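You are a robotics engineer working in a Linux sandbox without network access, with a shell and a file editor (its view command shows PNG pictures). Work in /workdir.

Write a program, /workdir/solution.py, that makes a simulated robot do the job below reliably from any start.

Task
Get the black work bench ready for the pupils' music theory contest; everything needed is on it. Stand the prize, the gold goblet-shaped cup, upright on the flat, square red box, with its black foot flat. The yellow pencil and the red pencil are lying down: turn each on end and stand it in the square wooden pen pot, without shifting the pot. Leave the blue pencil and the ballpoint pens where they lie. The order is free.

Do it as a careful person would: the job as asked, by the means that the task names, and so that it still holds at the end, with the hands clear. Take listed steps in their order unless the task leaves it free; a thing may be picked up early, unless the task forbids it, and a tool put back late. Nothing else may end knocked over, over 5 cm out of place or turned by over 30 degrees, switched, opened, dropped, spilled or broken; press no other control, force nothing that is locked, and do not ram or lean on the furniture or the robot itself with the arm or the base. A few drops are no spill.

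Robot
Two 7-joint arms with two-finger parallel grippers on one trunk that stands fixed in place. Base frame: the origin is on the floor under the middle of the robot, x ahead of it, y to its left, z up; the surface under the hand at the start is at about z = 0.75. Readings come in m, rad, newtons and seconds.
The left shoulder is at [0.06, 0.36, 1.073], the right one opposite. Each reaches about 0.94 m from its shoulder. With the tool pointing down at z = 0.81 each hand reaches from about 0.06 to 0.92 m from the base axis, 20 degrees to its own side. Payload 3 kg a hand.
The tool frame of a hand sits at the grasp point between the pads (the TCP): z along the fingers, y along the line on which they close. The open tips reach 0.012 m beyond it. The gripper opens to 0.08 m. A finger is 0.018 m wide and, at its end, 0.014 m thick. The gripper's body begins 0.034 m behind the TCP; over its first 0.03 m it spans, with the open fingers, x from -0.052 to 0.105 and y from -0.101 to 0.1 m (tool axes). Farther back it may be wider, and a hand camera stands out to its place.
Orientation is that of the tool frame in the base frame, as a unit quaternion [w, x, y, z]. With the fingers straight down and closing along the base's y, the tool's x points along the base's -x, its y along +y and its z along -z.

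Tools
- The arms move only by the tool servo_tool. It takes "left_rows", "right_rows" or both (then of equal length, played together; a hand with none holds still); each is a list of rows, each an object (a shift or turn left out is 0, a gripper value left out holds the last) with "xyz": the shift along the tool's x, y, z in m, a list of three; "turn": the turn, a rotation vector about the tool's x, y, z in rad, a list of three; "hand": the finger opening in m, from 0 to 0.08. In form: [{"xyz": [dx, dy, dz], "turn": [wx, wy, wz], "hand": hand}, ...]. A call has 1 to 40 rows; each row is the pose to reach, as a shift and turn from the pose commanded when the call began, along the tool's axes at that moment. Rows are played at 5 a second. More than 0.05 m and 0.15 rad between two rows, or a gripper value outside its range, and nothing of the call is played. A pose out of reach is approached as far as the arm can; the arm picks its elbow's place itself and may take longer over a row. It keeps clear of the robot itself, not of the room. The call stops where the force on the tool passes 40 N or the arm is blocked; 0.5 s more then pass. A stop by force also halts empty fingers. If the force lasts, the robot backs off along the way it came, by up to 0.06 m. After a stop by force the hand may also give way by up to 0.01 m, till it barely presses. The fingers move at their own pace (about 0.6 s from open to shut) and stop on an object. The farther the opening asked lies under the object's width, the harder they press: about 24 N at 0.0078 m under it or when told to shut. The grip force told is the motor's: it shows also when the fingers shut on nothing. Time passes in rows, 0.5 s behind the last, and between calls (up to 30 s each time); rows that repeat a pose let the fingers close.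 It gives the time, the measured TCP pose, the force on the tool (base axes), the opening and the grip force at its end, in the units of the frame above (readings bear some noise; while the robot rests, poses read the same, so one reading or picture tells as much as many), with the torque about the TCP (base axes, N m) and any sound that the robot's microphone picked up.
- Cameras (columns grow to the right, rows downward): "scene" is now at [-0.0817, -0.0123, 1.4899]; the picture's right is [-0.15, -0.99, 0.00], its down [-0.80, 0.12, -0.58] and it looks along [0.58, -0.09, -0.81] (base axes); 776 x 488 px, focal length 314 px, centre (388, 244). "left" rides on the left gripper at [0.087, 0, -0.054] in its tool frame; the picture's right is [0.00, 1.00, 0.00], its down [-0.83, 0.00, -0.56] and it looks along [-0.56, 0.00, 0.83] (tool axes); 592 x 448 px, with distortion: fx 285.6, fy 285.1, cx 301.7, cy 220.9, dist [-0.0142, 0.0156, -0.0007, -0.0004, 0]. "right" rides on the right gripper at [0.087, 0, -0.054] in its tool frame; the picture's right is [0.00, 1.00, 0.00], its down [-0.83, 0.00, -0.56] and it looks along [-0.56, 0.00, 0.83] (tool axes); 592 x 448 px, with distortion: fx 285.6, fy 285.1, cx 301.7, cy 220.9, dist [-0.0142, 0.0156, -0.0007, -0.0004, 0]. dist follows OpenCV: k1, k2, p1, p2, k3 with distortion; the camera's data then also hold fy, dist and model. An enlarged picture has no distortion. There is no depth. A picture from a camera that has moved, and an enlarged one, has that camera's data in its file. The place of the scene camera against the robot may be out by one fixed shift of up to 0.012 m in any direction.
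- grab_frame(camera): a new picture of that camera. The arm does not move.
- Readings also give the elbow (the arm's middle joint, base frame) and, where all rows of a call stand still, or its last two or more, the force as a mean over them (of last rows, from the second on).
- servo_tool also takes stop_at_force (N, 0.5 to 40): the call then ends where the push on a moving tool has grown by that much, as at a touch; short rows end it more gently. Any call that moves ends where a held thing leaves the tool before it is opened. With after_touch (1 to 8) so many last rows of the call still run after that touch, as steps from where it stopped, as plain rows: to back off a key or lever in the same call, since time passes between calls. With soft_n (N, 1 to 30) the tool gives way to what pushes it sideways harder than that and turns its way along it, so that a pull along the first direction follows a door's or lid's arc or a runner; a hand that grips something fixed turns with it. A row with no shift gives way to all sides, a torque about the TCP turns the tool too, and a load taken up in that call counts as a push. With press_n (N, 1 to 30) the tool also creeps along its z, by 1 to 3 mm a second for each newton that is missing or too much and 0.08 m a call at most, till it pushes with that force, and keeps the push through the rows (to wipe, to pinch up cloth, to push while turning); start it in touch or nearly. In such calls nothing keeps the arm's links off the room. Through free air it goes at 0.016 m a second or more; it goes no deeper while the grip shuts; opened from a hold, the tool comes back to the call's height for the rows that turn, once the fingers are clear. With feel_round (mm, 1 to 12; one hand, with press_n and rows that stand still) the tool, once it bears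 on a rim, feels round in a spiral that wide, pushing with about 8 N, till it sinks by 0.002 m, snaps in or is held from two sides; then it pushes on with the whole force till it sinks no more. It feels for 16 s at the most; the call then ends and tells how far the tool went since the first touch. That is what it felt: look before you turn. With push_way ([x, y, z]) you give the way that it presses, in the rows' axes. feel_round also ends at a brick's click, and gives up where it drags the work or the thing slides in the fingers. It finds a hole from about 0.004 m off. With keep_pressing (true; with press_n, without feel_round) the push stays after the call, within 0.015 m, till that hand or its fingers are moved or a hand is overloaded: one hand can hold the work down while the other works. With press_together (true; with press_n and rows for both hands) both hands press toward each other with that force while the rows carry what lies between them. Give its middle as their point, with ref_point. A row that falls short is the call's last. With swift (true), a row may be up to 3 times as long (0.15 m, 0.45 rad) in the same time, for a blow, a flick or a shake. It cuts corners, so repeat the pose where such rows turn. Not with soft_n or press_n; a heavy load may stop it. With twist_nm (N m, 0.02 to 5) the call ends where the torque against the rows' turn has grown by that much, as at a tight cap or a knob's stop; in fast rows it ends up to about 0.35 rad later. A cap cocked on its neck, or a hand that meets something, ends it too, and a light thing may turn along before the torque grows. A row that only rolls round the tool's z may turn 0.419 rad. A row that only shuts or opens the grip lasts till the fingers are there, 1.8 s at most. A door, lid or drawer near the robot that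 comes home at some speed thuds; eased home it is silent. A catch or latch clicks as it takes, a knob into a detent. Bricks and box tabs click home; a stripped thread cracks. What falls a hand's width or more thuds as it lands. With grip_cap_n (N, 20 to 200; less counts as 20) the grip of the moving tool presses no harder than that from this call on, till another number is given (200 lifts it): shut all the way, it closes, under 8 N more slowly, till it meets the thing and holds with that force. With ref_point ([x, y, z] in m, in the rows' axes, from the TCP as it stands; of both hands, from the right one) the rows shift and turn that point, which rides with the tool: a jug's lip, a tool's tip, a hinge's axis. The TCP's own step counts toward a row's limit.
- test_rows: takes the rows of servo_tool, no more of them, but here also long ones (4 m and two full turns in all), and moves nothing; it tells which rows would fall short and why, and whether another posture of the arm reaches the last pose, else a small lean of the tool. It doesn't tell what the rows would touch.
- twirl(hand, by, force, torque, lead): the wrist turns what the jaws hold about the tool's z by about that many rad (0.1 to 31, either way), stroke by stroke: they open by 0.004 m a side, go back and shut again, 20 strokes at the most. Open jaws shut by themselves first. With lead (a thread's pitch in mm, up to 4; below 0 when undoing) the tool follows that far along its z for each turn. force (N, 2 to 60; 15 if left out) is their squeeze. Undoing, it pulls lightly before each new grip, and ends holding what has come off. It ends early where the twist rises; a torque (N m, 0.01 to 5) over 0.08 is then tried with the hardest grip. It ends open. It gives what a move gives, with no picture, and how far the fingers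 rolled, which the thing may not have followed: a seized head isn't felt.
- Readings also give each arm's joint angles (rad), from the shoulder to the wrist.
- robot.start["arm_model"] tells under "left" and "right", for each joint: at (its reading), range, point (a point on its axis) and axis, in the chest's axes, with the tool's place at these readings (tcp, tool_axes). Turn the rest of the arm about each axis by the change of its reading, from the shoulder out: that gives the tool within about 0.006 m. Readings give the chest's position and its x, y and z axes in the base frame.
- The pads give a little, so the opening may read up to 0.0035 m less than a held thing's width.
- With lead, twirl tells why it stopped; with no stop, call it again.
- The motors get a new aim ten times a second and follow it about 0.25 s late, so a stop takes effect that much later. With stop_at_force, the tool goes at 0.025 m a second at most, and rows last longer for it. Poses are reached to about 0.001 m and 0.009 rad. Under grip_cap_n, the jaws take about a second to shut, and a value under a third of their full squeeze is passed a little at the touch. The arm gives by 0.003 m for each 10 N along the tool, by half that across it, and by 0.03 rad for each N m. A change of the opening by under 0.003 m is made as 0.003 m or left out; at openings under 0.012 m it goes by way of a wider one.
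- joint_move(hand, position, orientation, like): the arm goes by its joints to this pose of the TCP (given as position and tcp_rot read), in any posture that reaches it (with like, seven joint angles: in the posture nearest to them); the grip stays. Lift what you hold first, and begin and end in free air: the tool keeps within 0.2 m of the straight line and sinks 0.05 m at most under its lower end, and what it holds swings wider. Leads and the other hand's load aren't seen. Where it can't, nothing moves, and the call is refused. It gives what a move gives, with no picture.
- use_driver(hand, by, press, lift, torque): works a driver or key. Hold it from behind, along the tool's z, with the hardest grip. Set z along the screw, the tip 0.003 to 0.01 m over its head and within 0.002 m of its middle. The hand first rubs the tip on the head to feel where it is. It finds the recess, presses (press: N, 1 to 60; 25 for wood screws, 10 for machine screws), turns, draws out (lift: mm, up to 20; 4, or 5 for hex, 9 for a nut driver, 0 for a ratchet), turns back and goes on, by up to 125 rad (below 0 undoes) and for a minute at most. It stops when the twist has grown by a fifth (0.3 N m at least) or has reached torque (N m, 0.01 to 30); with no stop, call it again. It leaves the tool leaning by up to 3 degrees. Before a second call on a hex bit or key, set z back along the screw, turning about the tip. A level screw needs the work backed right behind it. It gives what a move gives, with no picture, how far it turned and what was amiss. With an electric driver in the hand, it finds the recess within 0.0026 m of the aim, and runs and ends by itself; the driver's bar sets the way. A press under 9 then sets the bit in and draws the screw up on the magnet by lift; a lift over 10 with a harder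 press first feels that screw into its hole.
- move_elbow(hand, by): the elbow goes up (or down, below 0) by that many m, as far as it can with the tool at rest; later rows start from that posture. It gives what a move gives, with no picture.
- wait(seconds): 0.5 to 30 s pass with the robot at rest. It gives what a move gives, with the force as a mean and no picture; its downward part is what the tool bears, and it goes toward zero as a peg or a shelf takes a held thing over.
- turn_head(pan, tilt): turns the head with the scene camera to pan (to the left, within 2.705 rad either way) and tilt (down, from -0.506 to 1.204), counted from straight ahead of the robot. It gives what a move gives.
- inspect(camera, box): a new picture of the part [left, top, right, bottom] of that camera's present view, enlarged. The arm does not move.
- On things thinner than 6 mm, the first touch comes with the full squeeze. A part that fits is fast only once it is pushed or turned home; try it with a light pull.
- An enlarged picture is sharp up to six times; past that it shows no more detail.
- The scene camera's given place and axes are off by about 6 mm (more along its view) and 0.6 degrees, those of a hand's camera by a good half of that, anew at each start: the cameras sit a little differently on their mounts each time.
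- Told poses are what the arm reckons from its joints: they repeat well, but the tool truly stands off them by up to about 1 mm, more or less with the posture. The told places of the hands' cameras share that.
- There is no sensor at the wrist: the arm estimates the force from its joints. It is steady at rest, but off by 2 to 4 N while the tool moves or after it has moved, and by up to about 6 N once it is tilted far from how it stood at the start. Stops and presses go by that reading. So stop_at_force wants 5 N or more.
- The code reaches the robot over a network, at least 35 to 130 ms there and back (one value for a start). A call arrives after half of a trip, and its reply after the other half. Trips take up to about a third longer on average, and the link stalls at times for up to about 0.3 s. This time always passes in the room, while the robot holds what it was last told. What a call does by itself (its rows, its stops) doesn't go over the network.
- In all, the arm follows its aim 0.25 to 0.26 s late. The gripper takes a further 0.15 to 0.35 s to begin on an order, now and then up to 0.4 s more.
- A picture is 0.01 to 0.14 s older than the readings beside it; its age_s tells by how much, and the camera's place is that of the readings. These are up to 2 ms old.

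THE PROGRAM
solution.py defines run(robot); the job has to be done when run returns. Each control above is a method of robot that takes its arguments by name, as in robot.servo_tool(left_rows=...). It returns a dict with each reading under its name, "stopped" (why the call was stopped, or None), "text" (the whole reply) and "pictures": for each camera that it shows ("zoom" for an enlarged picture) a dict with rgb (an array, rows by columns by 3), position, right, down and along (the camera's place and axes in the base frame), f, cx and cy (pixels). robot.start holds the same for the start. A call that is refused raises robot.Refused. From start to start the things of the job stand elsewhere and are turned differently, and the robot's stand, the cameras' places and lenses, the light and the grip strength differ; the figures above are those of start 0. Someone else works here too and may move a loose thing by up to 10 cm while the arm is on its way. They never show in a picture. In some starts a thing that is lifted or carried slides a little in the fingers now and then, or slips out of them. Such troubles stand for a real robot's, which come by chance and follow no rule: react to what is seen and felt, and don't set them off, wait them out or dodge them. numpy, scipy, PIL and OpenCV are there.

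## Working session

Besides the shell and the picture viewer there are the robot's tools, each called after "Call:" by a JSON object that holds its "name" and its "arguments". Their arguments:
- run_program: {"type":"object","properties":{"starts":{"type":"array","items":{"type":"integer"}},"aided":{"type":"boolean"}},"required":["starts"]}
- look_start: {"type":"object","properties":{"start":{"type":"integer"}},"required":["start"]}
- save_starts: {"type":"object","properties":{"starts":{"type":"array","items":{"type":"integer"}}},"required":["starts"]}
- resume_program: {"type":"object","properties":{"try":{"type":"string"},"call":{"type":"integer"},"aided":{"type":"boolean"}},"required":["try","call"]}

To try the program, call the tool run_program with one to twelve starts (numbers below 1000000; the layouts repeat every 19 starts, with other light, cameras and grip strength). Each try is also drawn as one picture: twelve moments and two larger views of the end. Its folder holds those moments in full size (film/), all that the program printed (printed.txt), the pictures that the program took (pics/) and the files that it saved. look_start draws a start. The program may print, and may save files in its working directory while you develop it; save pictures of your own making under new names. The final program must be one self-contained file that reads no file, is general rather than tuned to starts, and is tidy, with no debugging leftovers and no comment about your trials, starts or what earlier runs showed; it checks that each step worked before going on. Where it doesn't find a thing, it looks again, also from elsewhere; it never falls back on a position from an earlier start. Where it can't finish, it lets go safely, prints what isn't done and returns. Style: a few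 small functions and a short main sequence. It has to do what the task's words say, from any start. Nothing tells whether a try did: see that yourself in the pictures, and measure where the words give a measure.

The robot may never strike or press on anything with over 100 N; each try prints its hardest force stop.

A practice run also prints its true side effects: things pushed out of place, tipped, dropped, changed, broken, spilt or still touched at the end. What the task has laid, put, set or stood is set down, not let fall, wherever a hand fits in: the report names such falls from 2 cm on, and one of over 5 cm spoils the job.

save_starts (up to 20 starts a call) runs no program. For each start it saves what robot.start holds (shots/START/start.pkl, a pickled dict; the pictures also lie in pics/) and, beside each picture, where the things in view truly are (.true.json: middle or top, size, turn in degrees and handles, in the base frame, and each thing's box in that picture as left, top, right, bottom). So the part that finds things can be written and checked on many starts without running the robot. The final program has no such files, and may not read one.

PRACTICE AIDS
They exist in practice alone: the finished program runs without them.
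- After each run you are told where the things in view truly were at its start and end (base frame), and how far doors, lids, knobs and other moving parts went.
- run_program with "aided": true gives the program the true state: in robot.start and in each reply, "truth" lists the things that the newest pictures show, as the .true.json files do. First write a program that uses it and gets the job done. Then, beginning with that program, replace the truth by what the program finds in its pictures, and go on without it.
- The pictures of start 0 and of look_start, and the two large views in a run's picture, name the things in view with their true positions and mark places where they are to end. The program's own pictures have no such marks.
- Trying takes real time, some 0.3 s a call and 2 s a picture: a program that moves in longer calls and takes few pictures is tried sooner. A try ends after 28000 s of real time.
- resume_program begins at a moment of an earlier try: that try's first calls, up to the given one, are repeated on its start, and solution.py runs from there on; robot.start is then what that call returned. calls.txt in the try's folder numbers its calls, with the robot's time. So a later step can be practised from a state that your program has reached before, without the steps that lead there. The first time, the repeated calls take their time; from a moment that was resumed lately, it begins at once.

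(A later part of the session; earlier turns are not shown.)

```bash
cd /workdir && cat dev/wrap.py dev/drop.py dev/drop2.py dev/story.py dev/show.sh dev/pics.py dev/sub.py; cat /tmp/t.py; python3 dev/story.py 018_start25; python3 dev/story.py 018_start35
```

```text
# ======================= development wrapper =======================
import pickle as _pk, time as _time, traceback as _tb
_log = open('log.txt', 'w')
_pics = []; _now = [0.0]
np.set_printoptions(precision=4, suppress=True, linewidth=220)
def _L(*a):
    _log.write(' '.join(map(str, a)) + '\n'); _log.flush()
_print = print
def print(*a):
    _print('%.0fs' % _now[0], *[str(x)[:110] for x in a]); _L('PRINT', *a)
class _Proxy:
    def __init__(s, robot): s._r = robot; s.start = robot.start; s.Refused = robot.Refused; s.n = 0
    def __getattr__(s, name):
        def call(**kw):
            try: r = getattr(s._r, name)(**kw)
            except s.Refused as e:
                _L('REFUSED', name, str(e)[:200]); raise
            s.n += 1; _now[0] = r.get('t', _now[0])
            th = r.get('truth') or []
            th = [t for t in th if 'centre' in t and t['name'] in ('pencil', 'cup trophy', 'medal box', 'pen pot')]
            if name == 'inspect':
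                p = dict(r['pictures']['zoom']); p.update(cam=kw['camera'], truth=th, n=s.n)
                p['png'] = cv2.imencode('.png', p.pop('rgb'))[1]; _pics.append(p)
            elif name == 'test_rows':
                _L(s.n, 'test', len(kw.get('left_rows', [])), r['text'][:170].replace('\n', ' ') if 'fall short' in r['text'] else 'ok')
            else:
                for side in ('left', 'right'):
                    if side + '_rows' in kw or kw.get('hand') == side:
                        a = Arm(s, side); a.reading = r; p = a.pose
                        _L(s.n, '%.1f' % r['t'], side[0], len(kw.get(side + '_rows', [])), p[:3], np.round(p[3:], 1), 'F', r[side + '_force'], 'w', r[side + '_grip_width'],
                           r[side + '_finger_force'], 'q', np.round(r[side + '_joint angles'], 1), kw.get('stop_at_force', ''), (r['stopped'] or '')[:110],
                           [l for l in r['text'].split('\n') if 'heard' in l or 'short' in l] or '')
            return r
        return call
_View0 = View.__init__
def _vinit(s, camera, picture, error):
    _View0(s, camera, picture, error); s.idx = len(_pics) - 1
View.__init__ = _vinit
_shown = shown; _fits = []
def shown(fits, views=2):
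    _fits.append(fits); return _shown(fits, views)
_find = find
def find(name, views, last=None, held=False):
    _fits.clear(); t0 = _time.process_time(); thing = _find(name, views, last, held); dt = _time.process_time() - t0
    f = '/'.join('%d' % (100 * f) for f in _fits[-1]) if _fits else ''
    if thing is None:
        _L('     see', views[-1].idx, name, 'NONE', f); return None
    key = {'pot': 'pen pot', 'box': 'medal box', 'cup': 'cup trophy'}.get(name, 'pencil')
    th = [t for v in views[-3:] for t in _pics[v.idx]['truth'] if t['name'] == key]
    if thing.ndim == 2: c = thing.mean(0); ex = 'lean %.0f hd %.0f' % (lean(thing), np.degrees(np.arctan2(*(thing[0] - thing[1])[1::-1])))
    else: c = thing[:3] + [0, 0, 0.045 if key == 'pen pot' else 0.017]; ex = 'yaw %.1f' % np.degrees(thing[5])
    e = ''
    if th:
        t = min(th, key=lambda t: np.linalg.norm(c - t['centre']))
        e = 'ERR %s %d/%d' % (np.round((c - t['centre']) * 1000), t['yaw'], t['tilt'])
    _L('     see', views[-1].idx, name, c, ex, f, e, '%.1fs' % dt)
    return thing
_cal = calibrate; _errs = []
def calibrate(views):
    e = _cal(views); _errs.append((len(_pics), e)); _L('CAL', {c: np.round(x * 1000).astype(int).tolist() for c, x in e.items()}); return e
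_run = run
def run(robot):
    t0 = _time.process_time(); px = _Proxy(robot)
    try:
        _run(px)
    except Exception:
        _L(_tb.format_exc()); raise
    finally:
        _pk.dump((_pics, _errs), open('p.pkl', 'wb')); _L('cpu', _time.process_time() - t0, 'calls', px.n, 'pics', len(_pics))

# ---- stress test: let pencils go on purpose, to exercise the recovery
import random as _random
_drops = {'yellow': 3, 'red': 3}; _rng = _random.Random()
_carry = Arm.carry
def _dcarry(self, goal, relief, margin=0.012):
    if self.load in _drops and _drops[self.load] and margin == 0.012:
        _drops[self.load] -= 1
        path = self.route(goal, lambda points: np.maximum(relief.under(points, margin), BENCH + margin))
        f = min(1.0, _rng.uniform(0.2, 1.2))
        self.move(*path[:max(2, int(f * len(path)))])
        _L('DROP', self.load, '%.2f' % f); self.fingers(0.02)
        raise Retry('dropped %.2f' % f)
    _carry(self, goal, relief, margin)
Arm.carry = _dcarry
_stock = Rig.take_stock
def _dstock(self, views):
    _stock(self, views)
    th = {}
    for v in views:
        for t in _pics[v.idx]['truth']:
            if t['name'] in ('pencil', 'pen pot'): th[tuple(t['centre'])] = t
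    _L('TRUTH', ' '.join('%s(%.3f %.3f %.3f %d)' % (t['name'][-1], *t['centre'], t['yaw']) for t in th.values()))
Rig.take_stock = _dstock
_print = lambda *a: None

# ---- stress test: lay the red pencil in awkward places, to exercise the recovery
_print = lambda *a: None
ATTEMPTS = 30; del JOBS['cup'], JOBS['yellow']
_scen = None; _carry = Arm.carry; _rig = [None]
def _dcarry(self, goal, relief, margin=0.012):
    global _scen
    rig = _rig[0]; p = rig.place('pot')[:3]
    if _scen is None:
        _scen = [(0.175, 0.068, 2, 0.772), (0.058, 0.044, -45, 0.85), (0.0, 0.056, 0, 0.85), (0.054, 0.0, -90, 0.85)] if p[0] > 0.6 else \
                [(-0.055, 0.0, -90, 0.85), (0.17, -0.085, 0, 0.79), (0.0, -0.056, 0, 0.85), (0.17, 0.038, 2, 0.772), (0.0, 0.01, 20, 0.85)]
    if _scen and margin == 0.012:
        dx, dy, h, z = _scen.pop(0); c = np.r_[p[:2] + [dx, dy], z]
        d = np.array([np.cos(np.radians(h)), np.sin(np.radians(h)), 0])
        for s in (1, -1):
            ends = in_base(self.load_ends, self.pose); cur = ends[0] - ends[1]
            swing = np.degrees(np.arctan2(-s * d[1], -s * d[0]) - np.arctan2(cur[1], cur[0]))
            g = bringing(self, self.pose, self.load_ends, c + s * d * 0.07, -s * d, swing)
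            if self.reaches(raised(self.pose, 0.2), raised(g, 0.15), g):
                self.travel(raised(g, 0.08)); self.creep(g, 0.005); break
        _L('DROP', dx, dy, h); self.fingers(0.016); self.move(raised(self.pose, 0.05))
        raise Retry('laid %s %s %s' % (dx, dy, h))
    _carry(self, goal, relief, margin)
Arm.carry = _dcarry
_stock = Rig.take_stock
def _dstock(self, views):
    _stock(self, views); _rig[0] = self
    th = {}
    for v in views:
        for t in _pics[v.idx]['truth']:
            if t['name'] in ('pencil', 'pen pot'): th[tuple(t['centre'])] = t
    _L('TRUTH', ' '.join('%s(%.3f %.3f %.3f %d)' % (t['name'][-1], *t['centre'], t['yaw']) for t in th.values()))
Rig.take_stock = _dstock
import sys,re
# story.py RUN : one line per attempt
last={}; out=[]; grasp=''; tests=0
for n,l in enumerate(open(f'/workdir/runs/{sys.argv[1]}/log.txt'),1):
    l=re.sub(r'\[ +','[',re.sub(r' +',' ',l.strip())); l=re.sub(r'0\.(\d{3})\d',r'.\1',l)
    m=re.match(r'see (\d+) (yellow|red) (.*)',l)
    if m:
        f=re.search(r'(\d+/){8}\d+',m[3]) or 'NONE' in m[3]
        t=re.sub(r' (-?\d+/){2,}-?\d+','',m[3]); t=re.sub(r' [\d.]+s$','',t).replace('lean ','L').replace(' hd ',' h').replace('. ',' ').replace('.]',']')
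        if f or m[2] not in last: last[m[2]]=m[1]+' '+t
    if ' test ' in l: tests+=1
    m=re.match(r'\d+ [\d.]+ l 2 (\[.*?\] \[.*?\]) F .* w (\.00[3-9]|0\.00[3-9]|\.010)',l)
    if m and not grasp: grasp=m[1]
    if l.startswith('DROP'): continue
    if l.startswith('PRINT'):
        who='yellow' if 'placing the yellow' in l else 'red' if 'placing the red' in l else None
        s=f"{who or ''} {last.get(who,'')} g{grasp} t{tests} -> {l.split(': ',1)[-1][:48]}"
        if not out or out[-1][-30:]!=s[-30:] or grasp: print(n,s)
        out.append(s); grasp=''; tests=0
#!/bin/bash
# show.sh RUN FROM TO : condensed log
sed -n "$2,$3p" /workdir/runs/$1/log.txt | sed -E 's/ q \[[^]]*\]//; s/ +/ /g; s/\[ /[/g; s/ \]/]/g; s/stopped in row/row/; s/the force on the tool changed.*/TOUCH/; s/; the commanded pose.*//; s/0\.([0-9]{3})[0-9]/.\1/g' | cut -c1-170
import pickle,cv2,numpy as np,sys
def load(run):
    P,E=pickle.load(open(f'/workdir/runs/{run}/p.pkl','rb'))
    for p in P: p['rgb']=cv2.imdecode(p['png'],1)
    return P,E
def views(run,idx,PE=None):
    import prog
    P,E=PE or load(run); out=[]
    for i in idx:
        e=[x for n,x in E if n<=i+9]; e=(e[-1] if e else E[0][1])
        out.append(prog.View(P[i]['cam'],P[i],e[P[i]['cam']]))
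    return out
if __name__=='__main__':
    P,E=load(sys.argv[1]); ims=[cv2.resize(P[int(i)]['rgb'],(560,420),interpolation=cv2.INTER_AREA) for i in sys.argv[2:]]
    while len(ims)%3: ims.append(ims[0]*0)
    cv2.imwrite('/tmp/a.png',np.vstack([np.hstack(ims[k:k+3]) for k in range(0,len(ims),3)])[...,::-1])
def sub(path, old, new):
    path = '/workdir/dev/' + path + '.py'
    s = open(path).read(); assert s.count(old) == 1, (path, old, s.count(old)); open(path, 'w').write(s.replace(old, new))
import sys; sys.path.insert(0,'/workdir/dev')
src=''.join(open(f'/workdir/dev/{f}.py').read() for f in ('p1_head','p2_pictures','p3_find','p4_robot','p5_task'))
exec(src)
import pickle,time
np.set_printoptions(precision=4,suppress=True,linewidth=200)
class R: start=pickle.load(open('/workdir/shots/0/start.pkl','rb')); turn_head=lambda s,**k:0
rig=Rig(R()); rig.clutter=np.empty((0,3)); arm=rig.left
pot=np.array([.64,.13,.75,0,0,0])
tall=Relief(solid('pot',pot))
e=np.array([[.75,.25,.7535],[.89,.25,.7535]])
for sl in (8,15,24,35,45):
    for side in (1,-1):
        p=grasp_along(arm,tall,e,0.012,sl,side); print(sl,side,p,in_hand(e[0]+[.012,0,0],p))
for c,L,h in (([.633,.135,.805],48,135),([.644,.134,.806],48,45),([.67,.16,.825],12,45),([.705,.167,.7535],90,-46)):
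    d=np.array([np.sin(np.radians(L))*np.cos(np.radians(h)),np.sin(np.radians(L))*np.sin(np.radians(h)),np.cos(np.radians(L))])
    rig.places={'pot':pot,'red':np.array(c)+np.outer([.07,-.07],d)}
    t=time.time(); g=pencil_grasps(rig,arm,'red'); print(L,h,len(g),'%.1fs'%(time.time()-t),[(x[1:],) for x in g[:8]])
59 red 8 [.820 .216 .753] L90 h-2 ERR [10 -0 -1] -2/30 g[.762 .219 .764] [-181.8 -15.1 -0.1] t24 -> laid 0.175 0.068 2
104 red 23 [.814 .198 .754] L90 h2 ERR [10 1 0] 2/30 g t5 -> something is in the way of the left hand
165 red 41 [.815 .199 .753] L90 h2 ERR [11 1 -0] 2/30 g t20 -> the left hand fell short
259 red 59 [.815 .203 .753] L90 h2 ERR [10 1 -0] 2/90 g t54 -> the left hand fell short
344 red 77 [.810 0.206 .753] L90 h2 ERR [10 1 -0] 2/90 g t44 -> the left hand fell short
420 red 95 [.802 .213 .753] L90 h2 ERR [10 1 -0] 2/150 g[.735 .210 .763] [-178.5 -7.9 -0. ] t40 -> laid 0.058 0.044 -45
462 red 110 [0.697 .174 .753] L90 h-45 ERR [-6 6 -0] 135/150 g t12 -> no grasp on the red pencil has room and is in re
488 red 122 [.690 0.174 .753] L90 h133 ERR [-7 8 -0] 133/150 g t2 -> the left hand fell short
543 red 140 [.691 .173 .753] L90 h-47 ERR [-6 8 -1] 133/150 g t7 -> the left hand fell short
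876 red 239 [0.691 .174 .753] L90 h-47 ERR [-6 8 -1] 133/150 g t5 -> the left hand fell short
907 red 248 [.691 .173 .753] L90 h-47 ERR [-6 7 -0] 133/150 g t8 -> the left hand fell short
938 red 257 [0.691 .173 .753] L90 h-47 ERR [-6 8 -1] 133/150 g t7 -> the left hand fell short
1000 red 275 [.691 .173 .753] L90 h-47 ERR [-6 7 -1] 133/150 g t8 -> the left hand fell short
1030 red 284 [.690 .173 .753] L90 h133 ERR [-7 8 -1] 133/150 g t7 -> the left hand fell short
1093 red 302 [.690 .173 .753] L90 h133 ERR [-6 8 -0] 133/150 g t8 -> the left hand fell short
1122 red 311 [.691 .173 .753] L90 h-47 ERR [-6 7 -0] 133/150 g t7 -> the left hand fell short
1173   g t0 -> the red pencil
43 red 8 [.720 .166 .753] L90 h-2 ERR [11 -0 -0] -2/30 g[.663 .170 .764] [-2.9 15. -0.3] t6 -> laid -0.055 0.0 -90
74 red 23 [.486 .081 .754] L89 h90 ERR [0 -10 1] -90/30 g t2 -> the pen pot is not in view
113 red 38 [.486 .081 .754] L89 h90 ERR [0 -10 1] -90/30 g[.485 .147 0.765 ] [90.1 -45. -0.1] t5 -> laid 0.17 -0.085 0
152 red 53 [0.486 .081 .754] L90 h89 ERR [-0 -10 1] -90/30 g[.485 .147 0.765 ] [89.9 -45.1 0.3] t5 -> the left hand fell short
200 red 68 [.541 .023 .753] L90 h-180 ERR [-9 0 -1] -180/30 g[.476 .022 .765] [-179.4 -44.9 -0.2] t4 -> laid 0.17 0.038 2
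243 red 83 [.707 .116 .754] L90 h-178 ERR [-8 -0 1] -178/30 g t3 -> something is in the way of the left hand
881 red 299 [.705 .119 .754] L90 h-178 ERR [-9 -2 1] -178/30 g t25 -> the left hand fell short
945 red 317 [.705 .116 .754] L90 h-178 ERR [-8 -1 1] -178/90 g t24 -> something is in the way of the left hand
1454 red 461 [.705 .119 .755] L90 h2 ERR [-9 -2 1] -178/90 g t24 -> the left hand fell short
1517 red 479 [.705 .113 .754] L90 h-178 ERR [-9 -1 1] -178/150 g t24 -> something is in the way of the left hand
1663   g t0 -> the red pencil
```

View /workdir/start0/pics/000_scene.png

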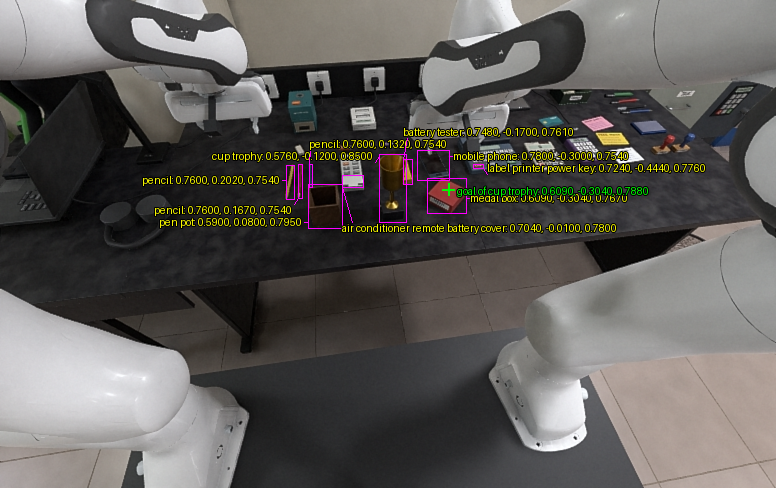

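```bash
cd /workdir && for r in 016_start25 016_start35 016_start44 017_start25 017_start35; do echo == $r; python3 dev/story.py $r | cut -c1-170 | head -16; done
```

```text
== 016_start25
75 yellow 8 [.819 0.251 0.753 ] L90 h-6 ERR [10 -1 -1] -6/30 g[.763 .257 .763] [-5.7 8. 0.1] t12 -> dropped 0.79
111 red 38 [.820 0.217 .753] L90 h-2 ERR [10 -0 -1] -2/30 g t7 -> the red pencil has been moved
149 yellow 53 [0.599 .243 .753] L88 h30 ERR [9 6 -1] 30/90 g[.651 .274 .764] [30.2 -15.1 -0.1] t3 -> dropped 0.65
196 red 68 [.863 .250 .753] L90 h-4 ERR [11 -0 -1] -4/30 g[.807 .255 .763] [-4.5 7.9 0.3] t12 -> dropped 0.35
239 yellow 83 [.705 .167 .753] L90 h-46 ERR [7 -7 -1] -45/30 g t23 -> no grasp on the yellow pencil has room and is in
281 red 92 [.789 .248 .753] L90 h33 ERR [9 6 -0] 34/30 g[.744 .219 .764] [-146.6 -15. -0.1] t8 -> dropped 1.00
324 yellow 107 [.705 .167 0.753 ] L90 h-46 ERR [8 -7 -1] -45/30 g t23 -> no grasp on the yellow pencil has room and is in
344 red 116 [.633 .135 .805] L47 h135 ERR [5 -5 -6] -46/112 g t0 -> no grasp on the red pencil has room and is in re
386 yellow 125 [.705 .167 .753] L90 h-46 ERR [7 -6 -0] -45/30 g t23 -> no grasp on the yellow pencil has room and is in
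406 red 134 [.634 .135 0.805 ] L48 h134 ERR [6 -5 -7] -46/112 g t0 -> no grasp on the red pencil has room and is in re
449 yellow 143 [.705 .167 .753] L90 h-45 ERR [7 -7 -0] -45/30 g t23 -> no grasp on the yellow pencil has room and is in
469 red 152 [.633 0.136 .805] L48 h134 ERR [6 -5 -6] -46/112 g t0 -> no grasp on the red pencil has room and is in re
515 yellow 161 [.705 .166 .753] L90 h-46 ERR [7 -7 -0] -45/30 g t26 -> no grasp on the yellow pencil has room and is in
535 red 170 [.633 .135 .805] L48 h134 ERR [6 -6 -7] -46/112 g t0 -> no grasp on the red pencil has room and is in re
580 yellow 179 [.705 .167 .753] L90 h-46 ERR [8 -7 -0] -45/30 g t26 -> no grasp on the yellow pencil has room and is in
599 red 188 [.633 .135 .806] L48 h134 ERR [5 -6 -6] -46/112 g t0 -> no grasp on the red pencil has room and is in re
== 016_start35
68 yellow 8 [.722 .200 .753] L90 h-6 ERR [12 -1 -0] -6/30 g[.663 .207 .764] [-6.7 15.1 -0. ] t3 -> dropped 0.23
101 red 38 [.720 .166 .753] L90 h-2 ERR [11 -0 -0] -2/30 g t4 -> the red pencil has been moved
139 yellow 53 [.689 .203 0.753 ] L89 h19 ERR [12 4 -1] 19/30 g[.742 .221 .764] [19. -14.9 0.1] t3 -> dropped 0.84
179 red 68 [.750 .164 .754] L90 h-2 ERR [10 -0 0] -2/30 g[0.693 .167 .764] [-2.8 14.7 -0.1] t5 -> dropped 1.00
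215 yellow 83 [.667 .083 .753] L90 h-28 ERR [12 -5 -0] -28/30 g[.716 .056 .763] [-27.1 -7.7 0. ] t4 -> the hand has no room to stand the yellow pencil 
241 red 98 [.544 .084 0.806 ] L48 h45 ERR [-5 -4 -5] -135/66 g t0 -> no grasp on the red pencil has room and is in re
279 yellow 107 [.665 0.081 .753] L90 h-27 ERR [11 -5 -0] -27/30 g[.701 .061 .764] [-26.7 -15.3 -0.3] t3 -> dropped 0.35
299 red 122 [.543 .084 .805] L47 h45 ERR [-4 -4 -6] -134/66 g t0 -> no grasp on the red pencil has room and is in re
355 yellow 131 [.624 .118 .754] L90 h132 ERR [-7 9 0] 132/30 g[.675 .061 .764] [-48.6 -24.4 0.1] t4 -> the yellow pencil is not seen in its place
375 red 152 [.544 .082 .807] L49 h46 ERR [-4 -5 -4] -135/64 g t0 -> no grasp on the red pencil has room and is in re
433 yellow 161 [0.523 .095 0.814 ] L41 h134 ERR [4 -3 -4] -46/124 g[.491 .127 .868] [-45.1 -35.1 0.2] t5 -> the yellow pencil is not seen in its place
463 red 185 [.551 .051 .812] L38 h10 ERR [-4 -1 -7] -172/51 g t2 -> the red pencil has been moved
484 yellow 200 [.533 .085 .808] L50 h136 ERR [3 -4 -2] -44/61 g t0 -> no grasp on the yellow pencil has room and is in
527 red 209 [.551 .051 .812] L38 h10 ERR [-5 -1 -7] -172/51 g[.588 .056 .867] [-173.4 -9.8 -0. ] t9 -> dropped 1.00
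561 yellow 224 [.532 .086 .809] L50 h135 ERR [4 -3 -1] -46/63 g t4 -> the yellow pencil has been moved
602 red 239 [.541 .058 .818] L36 h-140 ERR [4 4 -7] 38/124 g[.512 .036 .868] [35.5 -34.8 0. ] t5 -> dropped 1.00
== 016_start44
73 yellow 8 [0.821 0.251 .753] L90 h-6 ERR [11 -1 -0] -6/30 g[.755 .257 .764] [-6.3 15. 0.1] t7 -> dropped 0.42
114 red 38 [0.82 .217 .753] L89 h-2 ERR [10 0 -0] -2/30 g[.761 .218 .763] [-2.3 8.3 -0.1] t8 -> dropped 0.58
151 yellow 53 [.730 .237 .753] L90 h42 ERR [8 9 -1] 42/30 g[.774 .276 .764] [42.7 -15. 0.1] t3 -> dropped 0.26
189 red 68 [.711 .136 .754] L90 h-94 ERR [-0 9 0] 86/30 g[.717 .203 .764] [85.9 -14.6 0.3] t3 -> dropped 0.44
226 yellow 83 [.706 .238 .753] L89 h18 ERR [11 3 -1] 19/30 g[.760 .257 .764] [18.7 -15.1 0.2] t3 -> dropped 1.00
269 red 98 [.664 .188 .813] L24 h-92 ERR [-1 5 -11] 87/70 g[.663 .158 .879] [-89.6 35.1 0.2] t7 -> dropped 0.25
335 yellow 113 [.624 .144 .819] L49 h136 ERR [-8 6 11] 137/138 g[0.591 .177 .866] [-42.6 -34.8 0.3] t10 -> the yellow pencil is not seen in its place
445 yellow 140 [.652 .116 .817] L50 h-44 ERR [6 -7 8] -45/101 g[.617 .339 .763] [-78.8 7.9 -0. ] t23 -> the yellow pencil is not seen in its place
502 yellow 179 [.652 0.142 .817] L50 h45 ERR [6 6 9] 45/49 g[0.687 .175 0.861 ] [44.5 10.4 0.1] t5 -> the yellow pencil is not seen in its place
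559 yellow 203 [0.653 .141 .817] L51 h45 ERR [6 6 9] 44/112 g[.687 .175 .859] [45.1 10.2 0.2] t5 -> the yellow pencil is not seen in its place
617 yellow 227 [.652 .141 .816] L50 h45 ERR [6 6 9] 44/66 g[.688 .177 .858] [45.3 10.5 -0.2] t5 -> the yellow pencil is not seen in its place
677 yellow 251 [.652 .141 .817] L50 h45 ERR [6 5 8] 44/104 g[.688 .174 .860] [44.6 10.2 0.3] t5 -> the yellow pencil is not seen in its place
735 yellow 275 [.653 .141 .817] L50 h44 ERR [6 5 9] 44/70 g[.688 .176 .858] [45. 9.8 0. ] t5 -> the yellow pencil is not seen in its place
754   g t0 -> the yellow pencil
== 017_start25
== 017_start35
```

```bash
cd /workdir && dev/show.sh 018_start25 88 166 | grep -v "see .* \(box\|cup\|yellow\)" | grep -v "^[0-9]* [0-9.]* r " | cut -c1-200 | head -70
```

```text
94 145.5 l 3 [.756 0.197 .903] [-177.8 -7.9 0.2] F [-0.6, -0.1, 0.3] w 0.02 0.1 
95 150.5 l 22 [.757 .197 .802] [-178.3 -7.9 0.1] F [-1.3, 0.4, 1.1] w 0.02 0.0 7 
 see 29 red [.812 .198 .755] lean 89 hd -178 56/132/91 ERR [8. 1. 1.] 2/30 0.3s
 see 29 pot [.639 .130 0.795] yaw 180.2 80/17/46 ERR [-1. 1. 0.] 0/0 0.1s
99 152.8 l 3 [.754 .196 0.803] [-178.4 -7.9 -0.5] F [-1.0, 0.0, -0.1] w 0.02 0.1 
100 155.4 l 9 [.755 .197 .770] [-178.3 -8.3 0.1] F [-2.0, 0.0, 1.4] w .019 0.1 7 row 9 (left hand): TOUCH
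101 156.6 l 3 [.755 0.197 0.771] [-178.3 -8.3 0.2] F [-1.2, 0.1, -0.6] w 0.02 0.1 7 row 3 (left hand): TOUCH
102 157.6 l 2 [.755 .197 .770] [-178.3 -8.1 0.2] F [-1.8, 0.6, -0.5] w 0.02 0.0 
103 159.2 l 5 [.755 .197 .830] [-178.3 -8.1 0.2] F [-1.3, 0.2, -0.6] w 0.02 0.1 
 see 32 red [.814 .198 .753] lean 90 hd -178 80/130/131 ERR [10. 1. -0.] 2/30 0.3s
 see 32 pot [.639 .130 0.795] yaw 179.8 80/30/46 ERR [-1. 1. 0.] 0/0 0.1s
107 test 12 ok
108 168.3 l 35 [.814 .211 0.909] [-30.3 -0.3 0.1] F [-1.1, 0.0, 0.7] w 0.02 0.1 
109 169.7 l 2 [.814 0.212 .909] [-30.3 -0.3 0.1] F [-1.0, -0.3, 0.7] w 0.0 28.9 
110 176.7 l 30 [.814 .211 .769] [-29.9 -0.4 0.] F [0.0, 0.4, 1.2] w 0.0 28.2 7 row 30 (left hand): TOUCH
111 177.7 l 2 [.814 .211 .769] [-29.9 0.4 0.2] F [-0.5, -1.2, 7.2] w 0.0 28.6 7 
PRINT While placing the red pencil: something is in the way of the left hand
112 181.1 l 14 [0.814 .214 1.1003] [-29.9 0.2 0.2] F [-1.2, 0.4, -0.5] w 0.0 29.2 ['left hand out of reach, approached as far as the arm can: row 13 (row 13: the arm is s
113 184.6 l 0 [.659 .359 1.1299] [-90. 4.9 0.] F [-1.4, -0.4, 0.4] w 0.0 28.7 
116 192.2 l 15 [.520 .150 1.1302] [0.2 5. 0.1] F [0.0, -1.3, -0.7] w 0.0 28.5 
118 196.0 l 15 [.679 .158 1.1008] [-80.6 -29.9 -0.1] F [-2.0, 0.4, 2.0] w 0.0 28.4 
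120 199.8 l 15 [.760 .141 1.12] [-164.8 -30.1 0.] F [-1.4, 0.8, -0.4] w 0.0 28.8 
122 203.4 l 14 [.659 .359 1.1293] [-89.8 5.3 0.1] F [-1.1, -1.2, 0.4] w 0.0 28.6 
CAL {'left': [-2, 3, 3, 5, -1, 5], 'right': [-4, 2, 8, 0, -2, 1], 'scene': [1, -7, -8, 3, -3, -12]}
 see 41 pot [.639 .129 0.795] yaw 180.4 86/64/51/61/80/38/17/35/79 0.2s
 see 41 red [.815 .199 .753] lean 90 hd 2 150/162/139/155/166/0/117/115/149 ERR [11. 1. -0.] 2/30 1.8s
TRUTH l(0.744 0.290 0.754 -6) l(0.804 0.199 0.754 2) t(0.640 0.130 0.795 0) l(0.810 0.182 0.754 2)
134 test 8 left hand would fall short: row 3, 4, 5, 6, 7, 8 (row 3: the arm is stretched; short by 0.023 m and 0.122 rad; no clear posture reaches the last pose from here
135 test 8 left hand would fall short: row 4, 5, 6, 7, 8 (row 4: the arm is stretched; short by 0.074 m and 0.401 rad; no clear posture reaches the last pose from here)
136 test 8 left hand would fall short: row 3, 4, 5, 6, 7, 8 (row 3: the arm is stretched; short by 0.029 m and 0.157 rad; no clear posture reaches the last pose from here
137 test 8 ok
138 test 20 left hand would fall short: row 16, 17, 18, 19, 20 (row 16: joint 2, 7 at its end (1 is at the shoulder); short by 0.01 m and 1.187 rad; another posture of th
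139 test 20 left hand would fall short: row 16, 17, 18, 19, 20 (row 16: joint 2, 7 at its end (1 is at the shoulder); short by 0.011 m and 1.344 rad; another posture of t
140 test 20 left hand would fall short: row 16, 17, 18, 19, 20 (row 16: joint 2, 7 at its end (1 is at the shoulder); short by 0.013 m and 1.344 rad; another posture of t
141 test 8 left hand would fall short: row 3, 4, 5, 6, 7, 8 (row 3: the arm is stretched; short by 0.012 m and 0.07 rad; no clear posture reaches the last pose from here)
142 test 8 left hand would fall short: row 3, 4, 5, 6, 7, 8 (row 3: the arm is stretched; short by 0.042 m and 0.244 rad; no clear posture reaches the last pose from here
143 test 8 ok
144 test 20 left hand would fall short: row 16, 17, 18, 19, 20 (row 16: joint 2, 7 at its end (1 is at the shoulder); short by 0.009 m and 1.187 rad; another posture of t
145 test 20 left hand would fall short: row 16, 17, 18, 19, 20 (row 16: joint 2, 5, 7 at its end (1 is at the shoulder); short by 0.01 m and 1.344 rad; another posture of
146 test 20 left hand would fall short: row 16, 17, 18, 19, 20 (row 16: joint 2, 7 at its end (1 is at the shoulder); short by 0.013 m and 1.344 rad; another posture of t
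147 test 8 ok
148 test 20 left hand would fall short: row 16, 17, 18, 19, 20 (row 16: joint 2, 7 at its end (1 is at the shoulder); short by 0.01 m and 1.169 rad; another posture of th
149 test 20 left hand would fall short: row 16, 17, 18, 19, 20 (row 16: joint 2, 7 at its end (1 is at the shoulder); short by 0.011 m and 1.344 rad; another posture of t
150 test 20 left hand would fall short: row 16, 17, 18, 19, 20 (row 16: joint 2, 7 at its end (1 is at the shoulder); short by 0.013 m and 1.344 rad; another posture of t
151 test 8 ok
152 test 20 ok
153 232.1 l 2 [.659 .359 1.1291] [-89.9 5.2 -0.] F [-0.9, 0.4, -0.6] w 0.02 0.0 
154 236.7 l 20 [0.771 .198 .903] [-177.4 -14.9 -0.1] F [-0.3, 1.1, -0.5] w 0.02 0.0 
 see 44 red [.814 .199 .753] lean 90 hd 2 147/163/145 ERR [11. 1. -0.] 2/30 0.3s
 see 44 pot [.639 .131 0.795] yaw 179.9 80/47/45 ERR [-1. 1. 0.] 0/0 0.1s
158 238.9 l 3 [.771 .197 .903] [-178. -14.9 -0.1] F [-0.8, 0.8, -0.6] w 0.02 0.0 
159 243.7 l 21 [.770 .198 .803] [-178. -14.9 -0.1] F [-0.5, -0.7, -0.4] w 0.02 0.1 7 
 see 47 red [.812 .200 .755] lean 89 hd -178 67/158/85 ERR [8. 1. 1.] 2/30 0.3s
 see 47 pot [.639 0.131 0.795] yaw 181.3 79/10/45 ERR [-1. 1. 0.] 0/0 0.1s
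163 246.0 l 3 [.768 .198 .803] [-178. -14.9 -0.1] F [-1.1, -0.6, -0.3] w 0.02 0.1 
164 248.6 l 9 [.768 .198 .771] [-178.1 -14.9 0.4] F [-0.8, -0.2, -0.1] w 0.02 0.0 7 row 9 (left hand): TOUCH
165 249.8 l 3 [.768 .198 .771] [-178.1 -14.9 0.3] F [-1.8, 0.1, 0.4] w 0.02 0.1 7 row 3 (left hand): TOUCH
166 250.8 l 2 [.768 .198 .771] [-178.1 -15.1 0.3] F [-1.8, -0.1, 0.1] w 0.02 0.1 
167 252.2 l 4 [.768 .198 .831] [-178.1 -15.1 0.3] F [-0.9, 0.2, -0.3] w 0.02 0.0 
 see 50 red [.812 .200 .753] lean 90 hd 2 92/155/130 ERR [9. 1. -1.] 2/30 0.3s
 see 50 pot [.639 .131 0.795] yaw 180.2 79/19/44 ERR [-1. 2. 0.] 0/0 0.1s
171 test 12 ok
172 261.1 l 35 [.812 .213 .908] [-30.3 0.1 0.1] F [-1.5, -0.6, 0.6] w 0.02 0.0 
173 262.7 l 2 [.812 .213 .908] [-30.3 0.1 0.1] F [-1.4, -0.6, 0.4] w 0.0 28.8 
174 269.6 l 30 [0.812 .214 .769] [-29.7 0.1 0.1] F [-1.2, -0.1, 0.5] w 0.0 28.7 7 row 30 (left hand): TOUCH
175 270.9 l 2 [.812 .214 .769] [-30. -0.1 0.1] F [-1.3, 0.2, 1.0] w 0.0 29.0 7 row 2 (left hand): TOUCH
176 272.7 l 6 [.810 .261 .762] [-30.1 0.1 0.] F [-0.2, -5.3, 3.5] w 0.0 28.3 
PRINT While placing the red pencil: the left hand fell short
177 276.1 l 14 [.811 .263 1.1174] [-30. -0.1 0.2] F [-0.8, 0.0, -0.7] w 0.0 28.7 
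```

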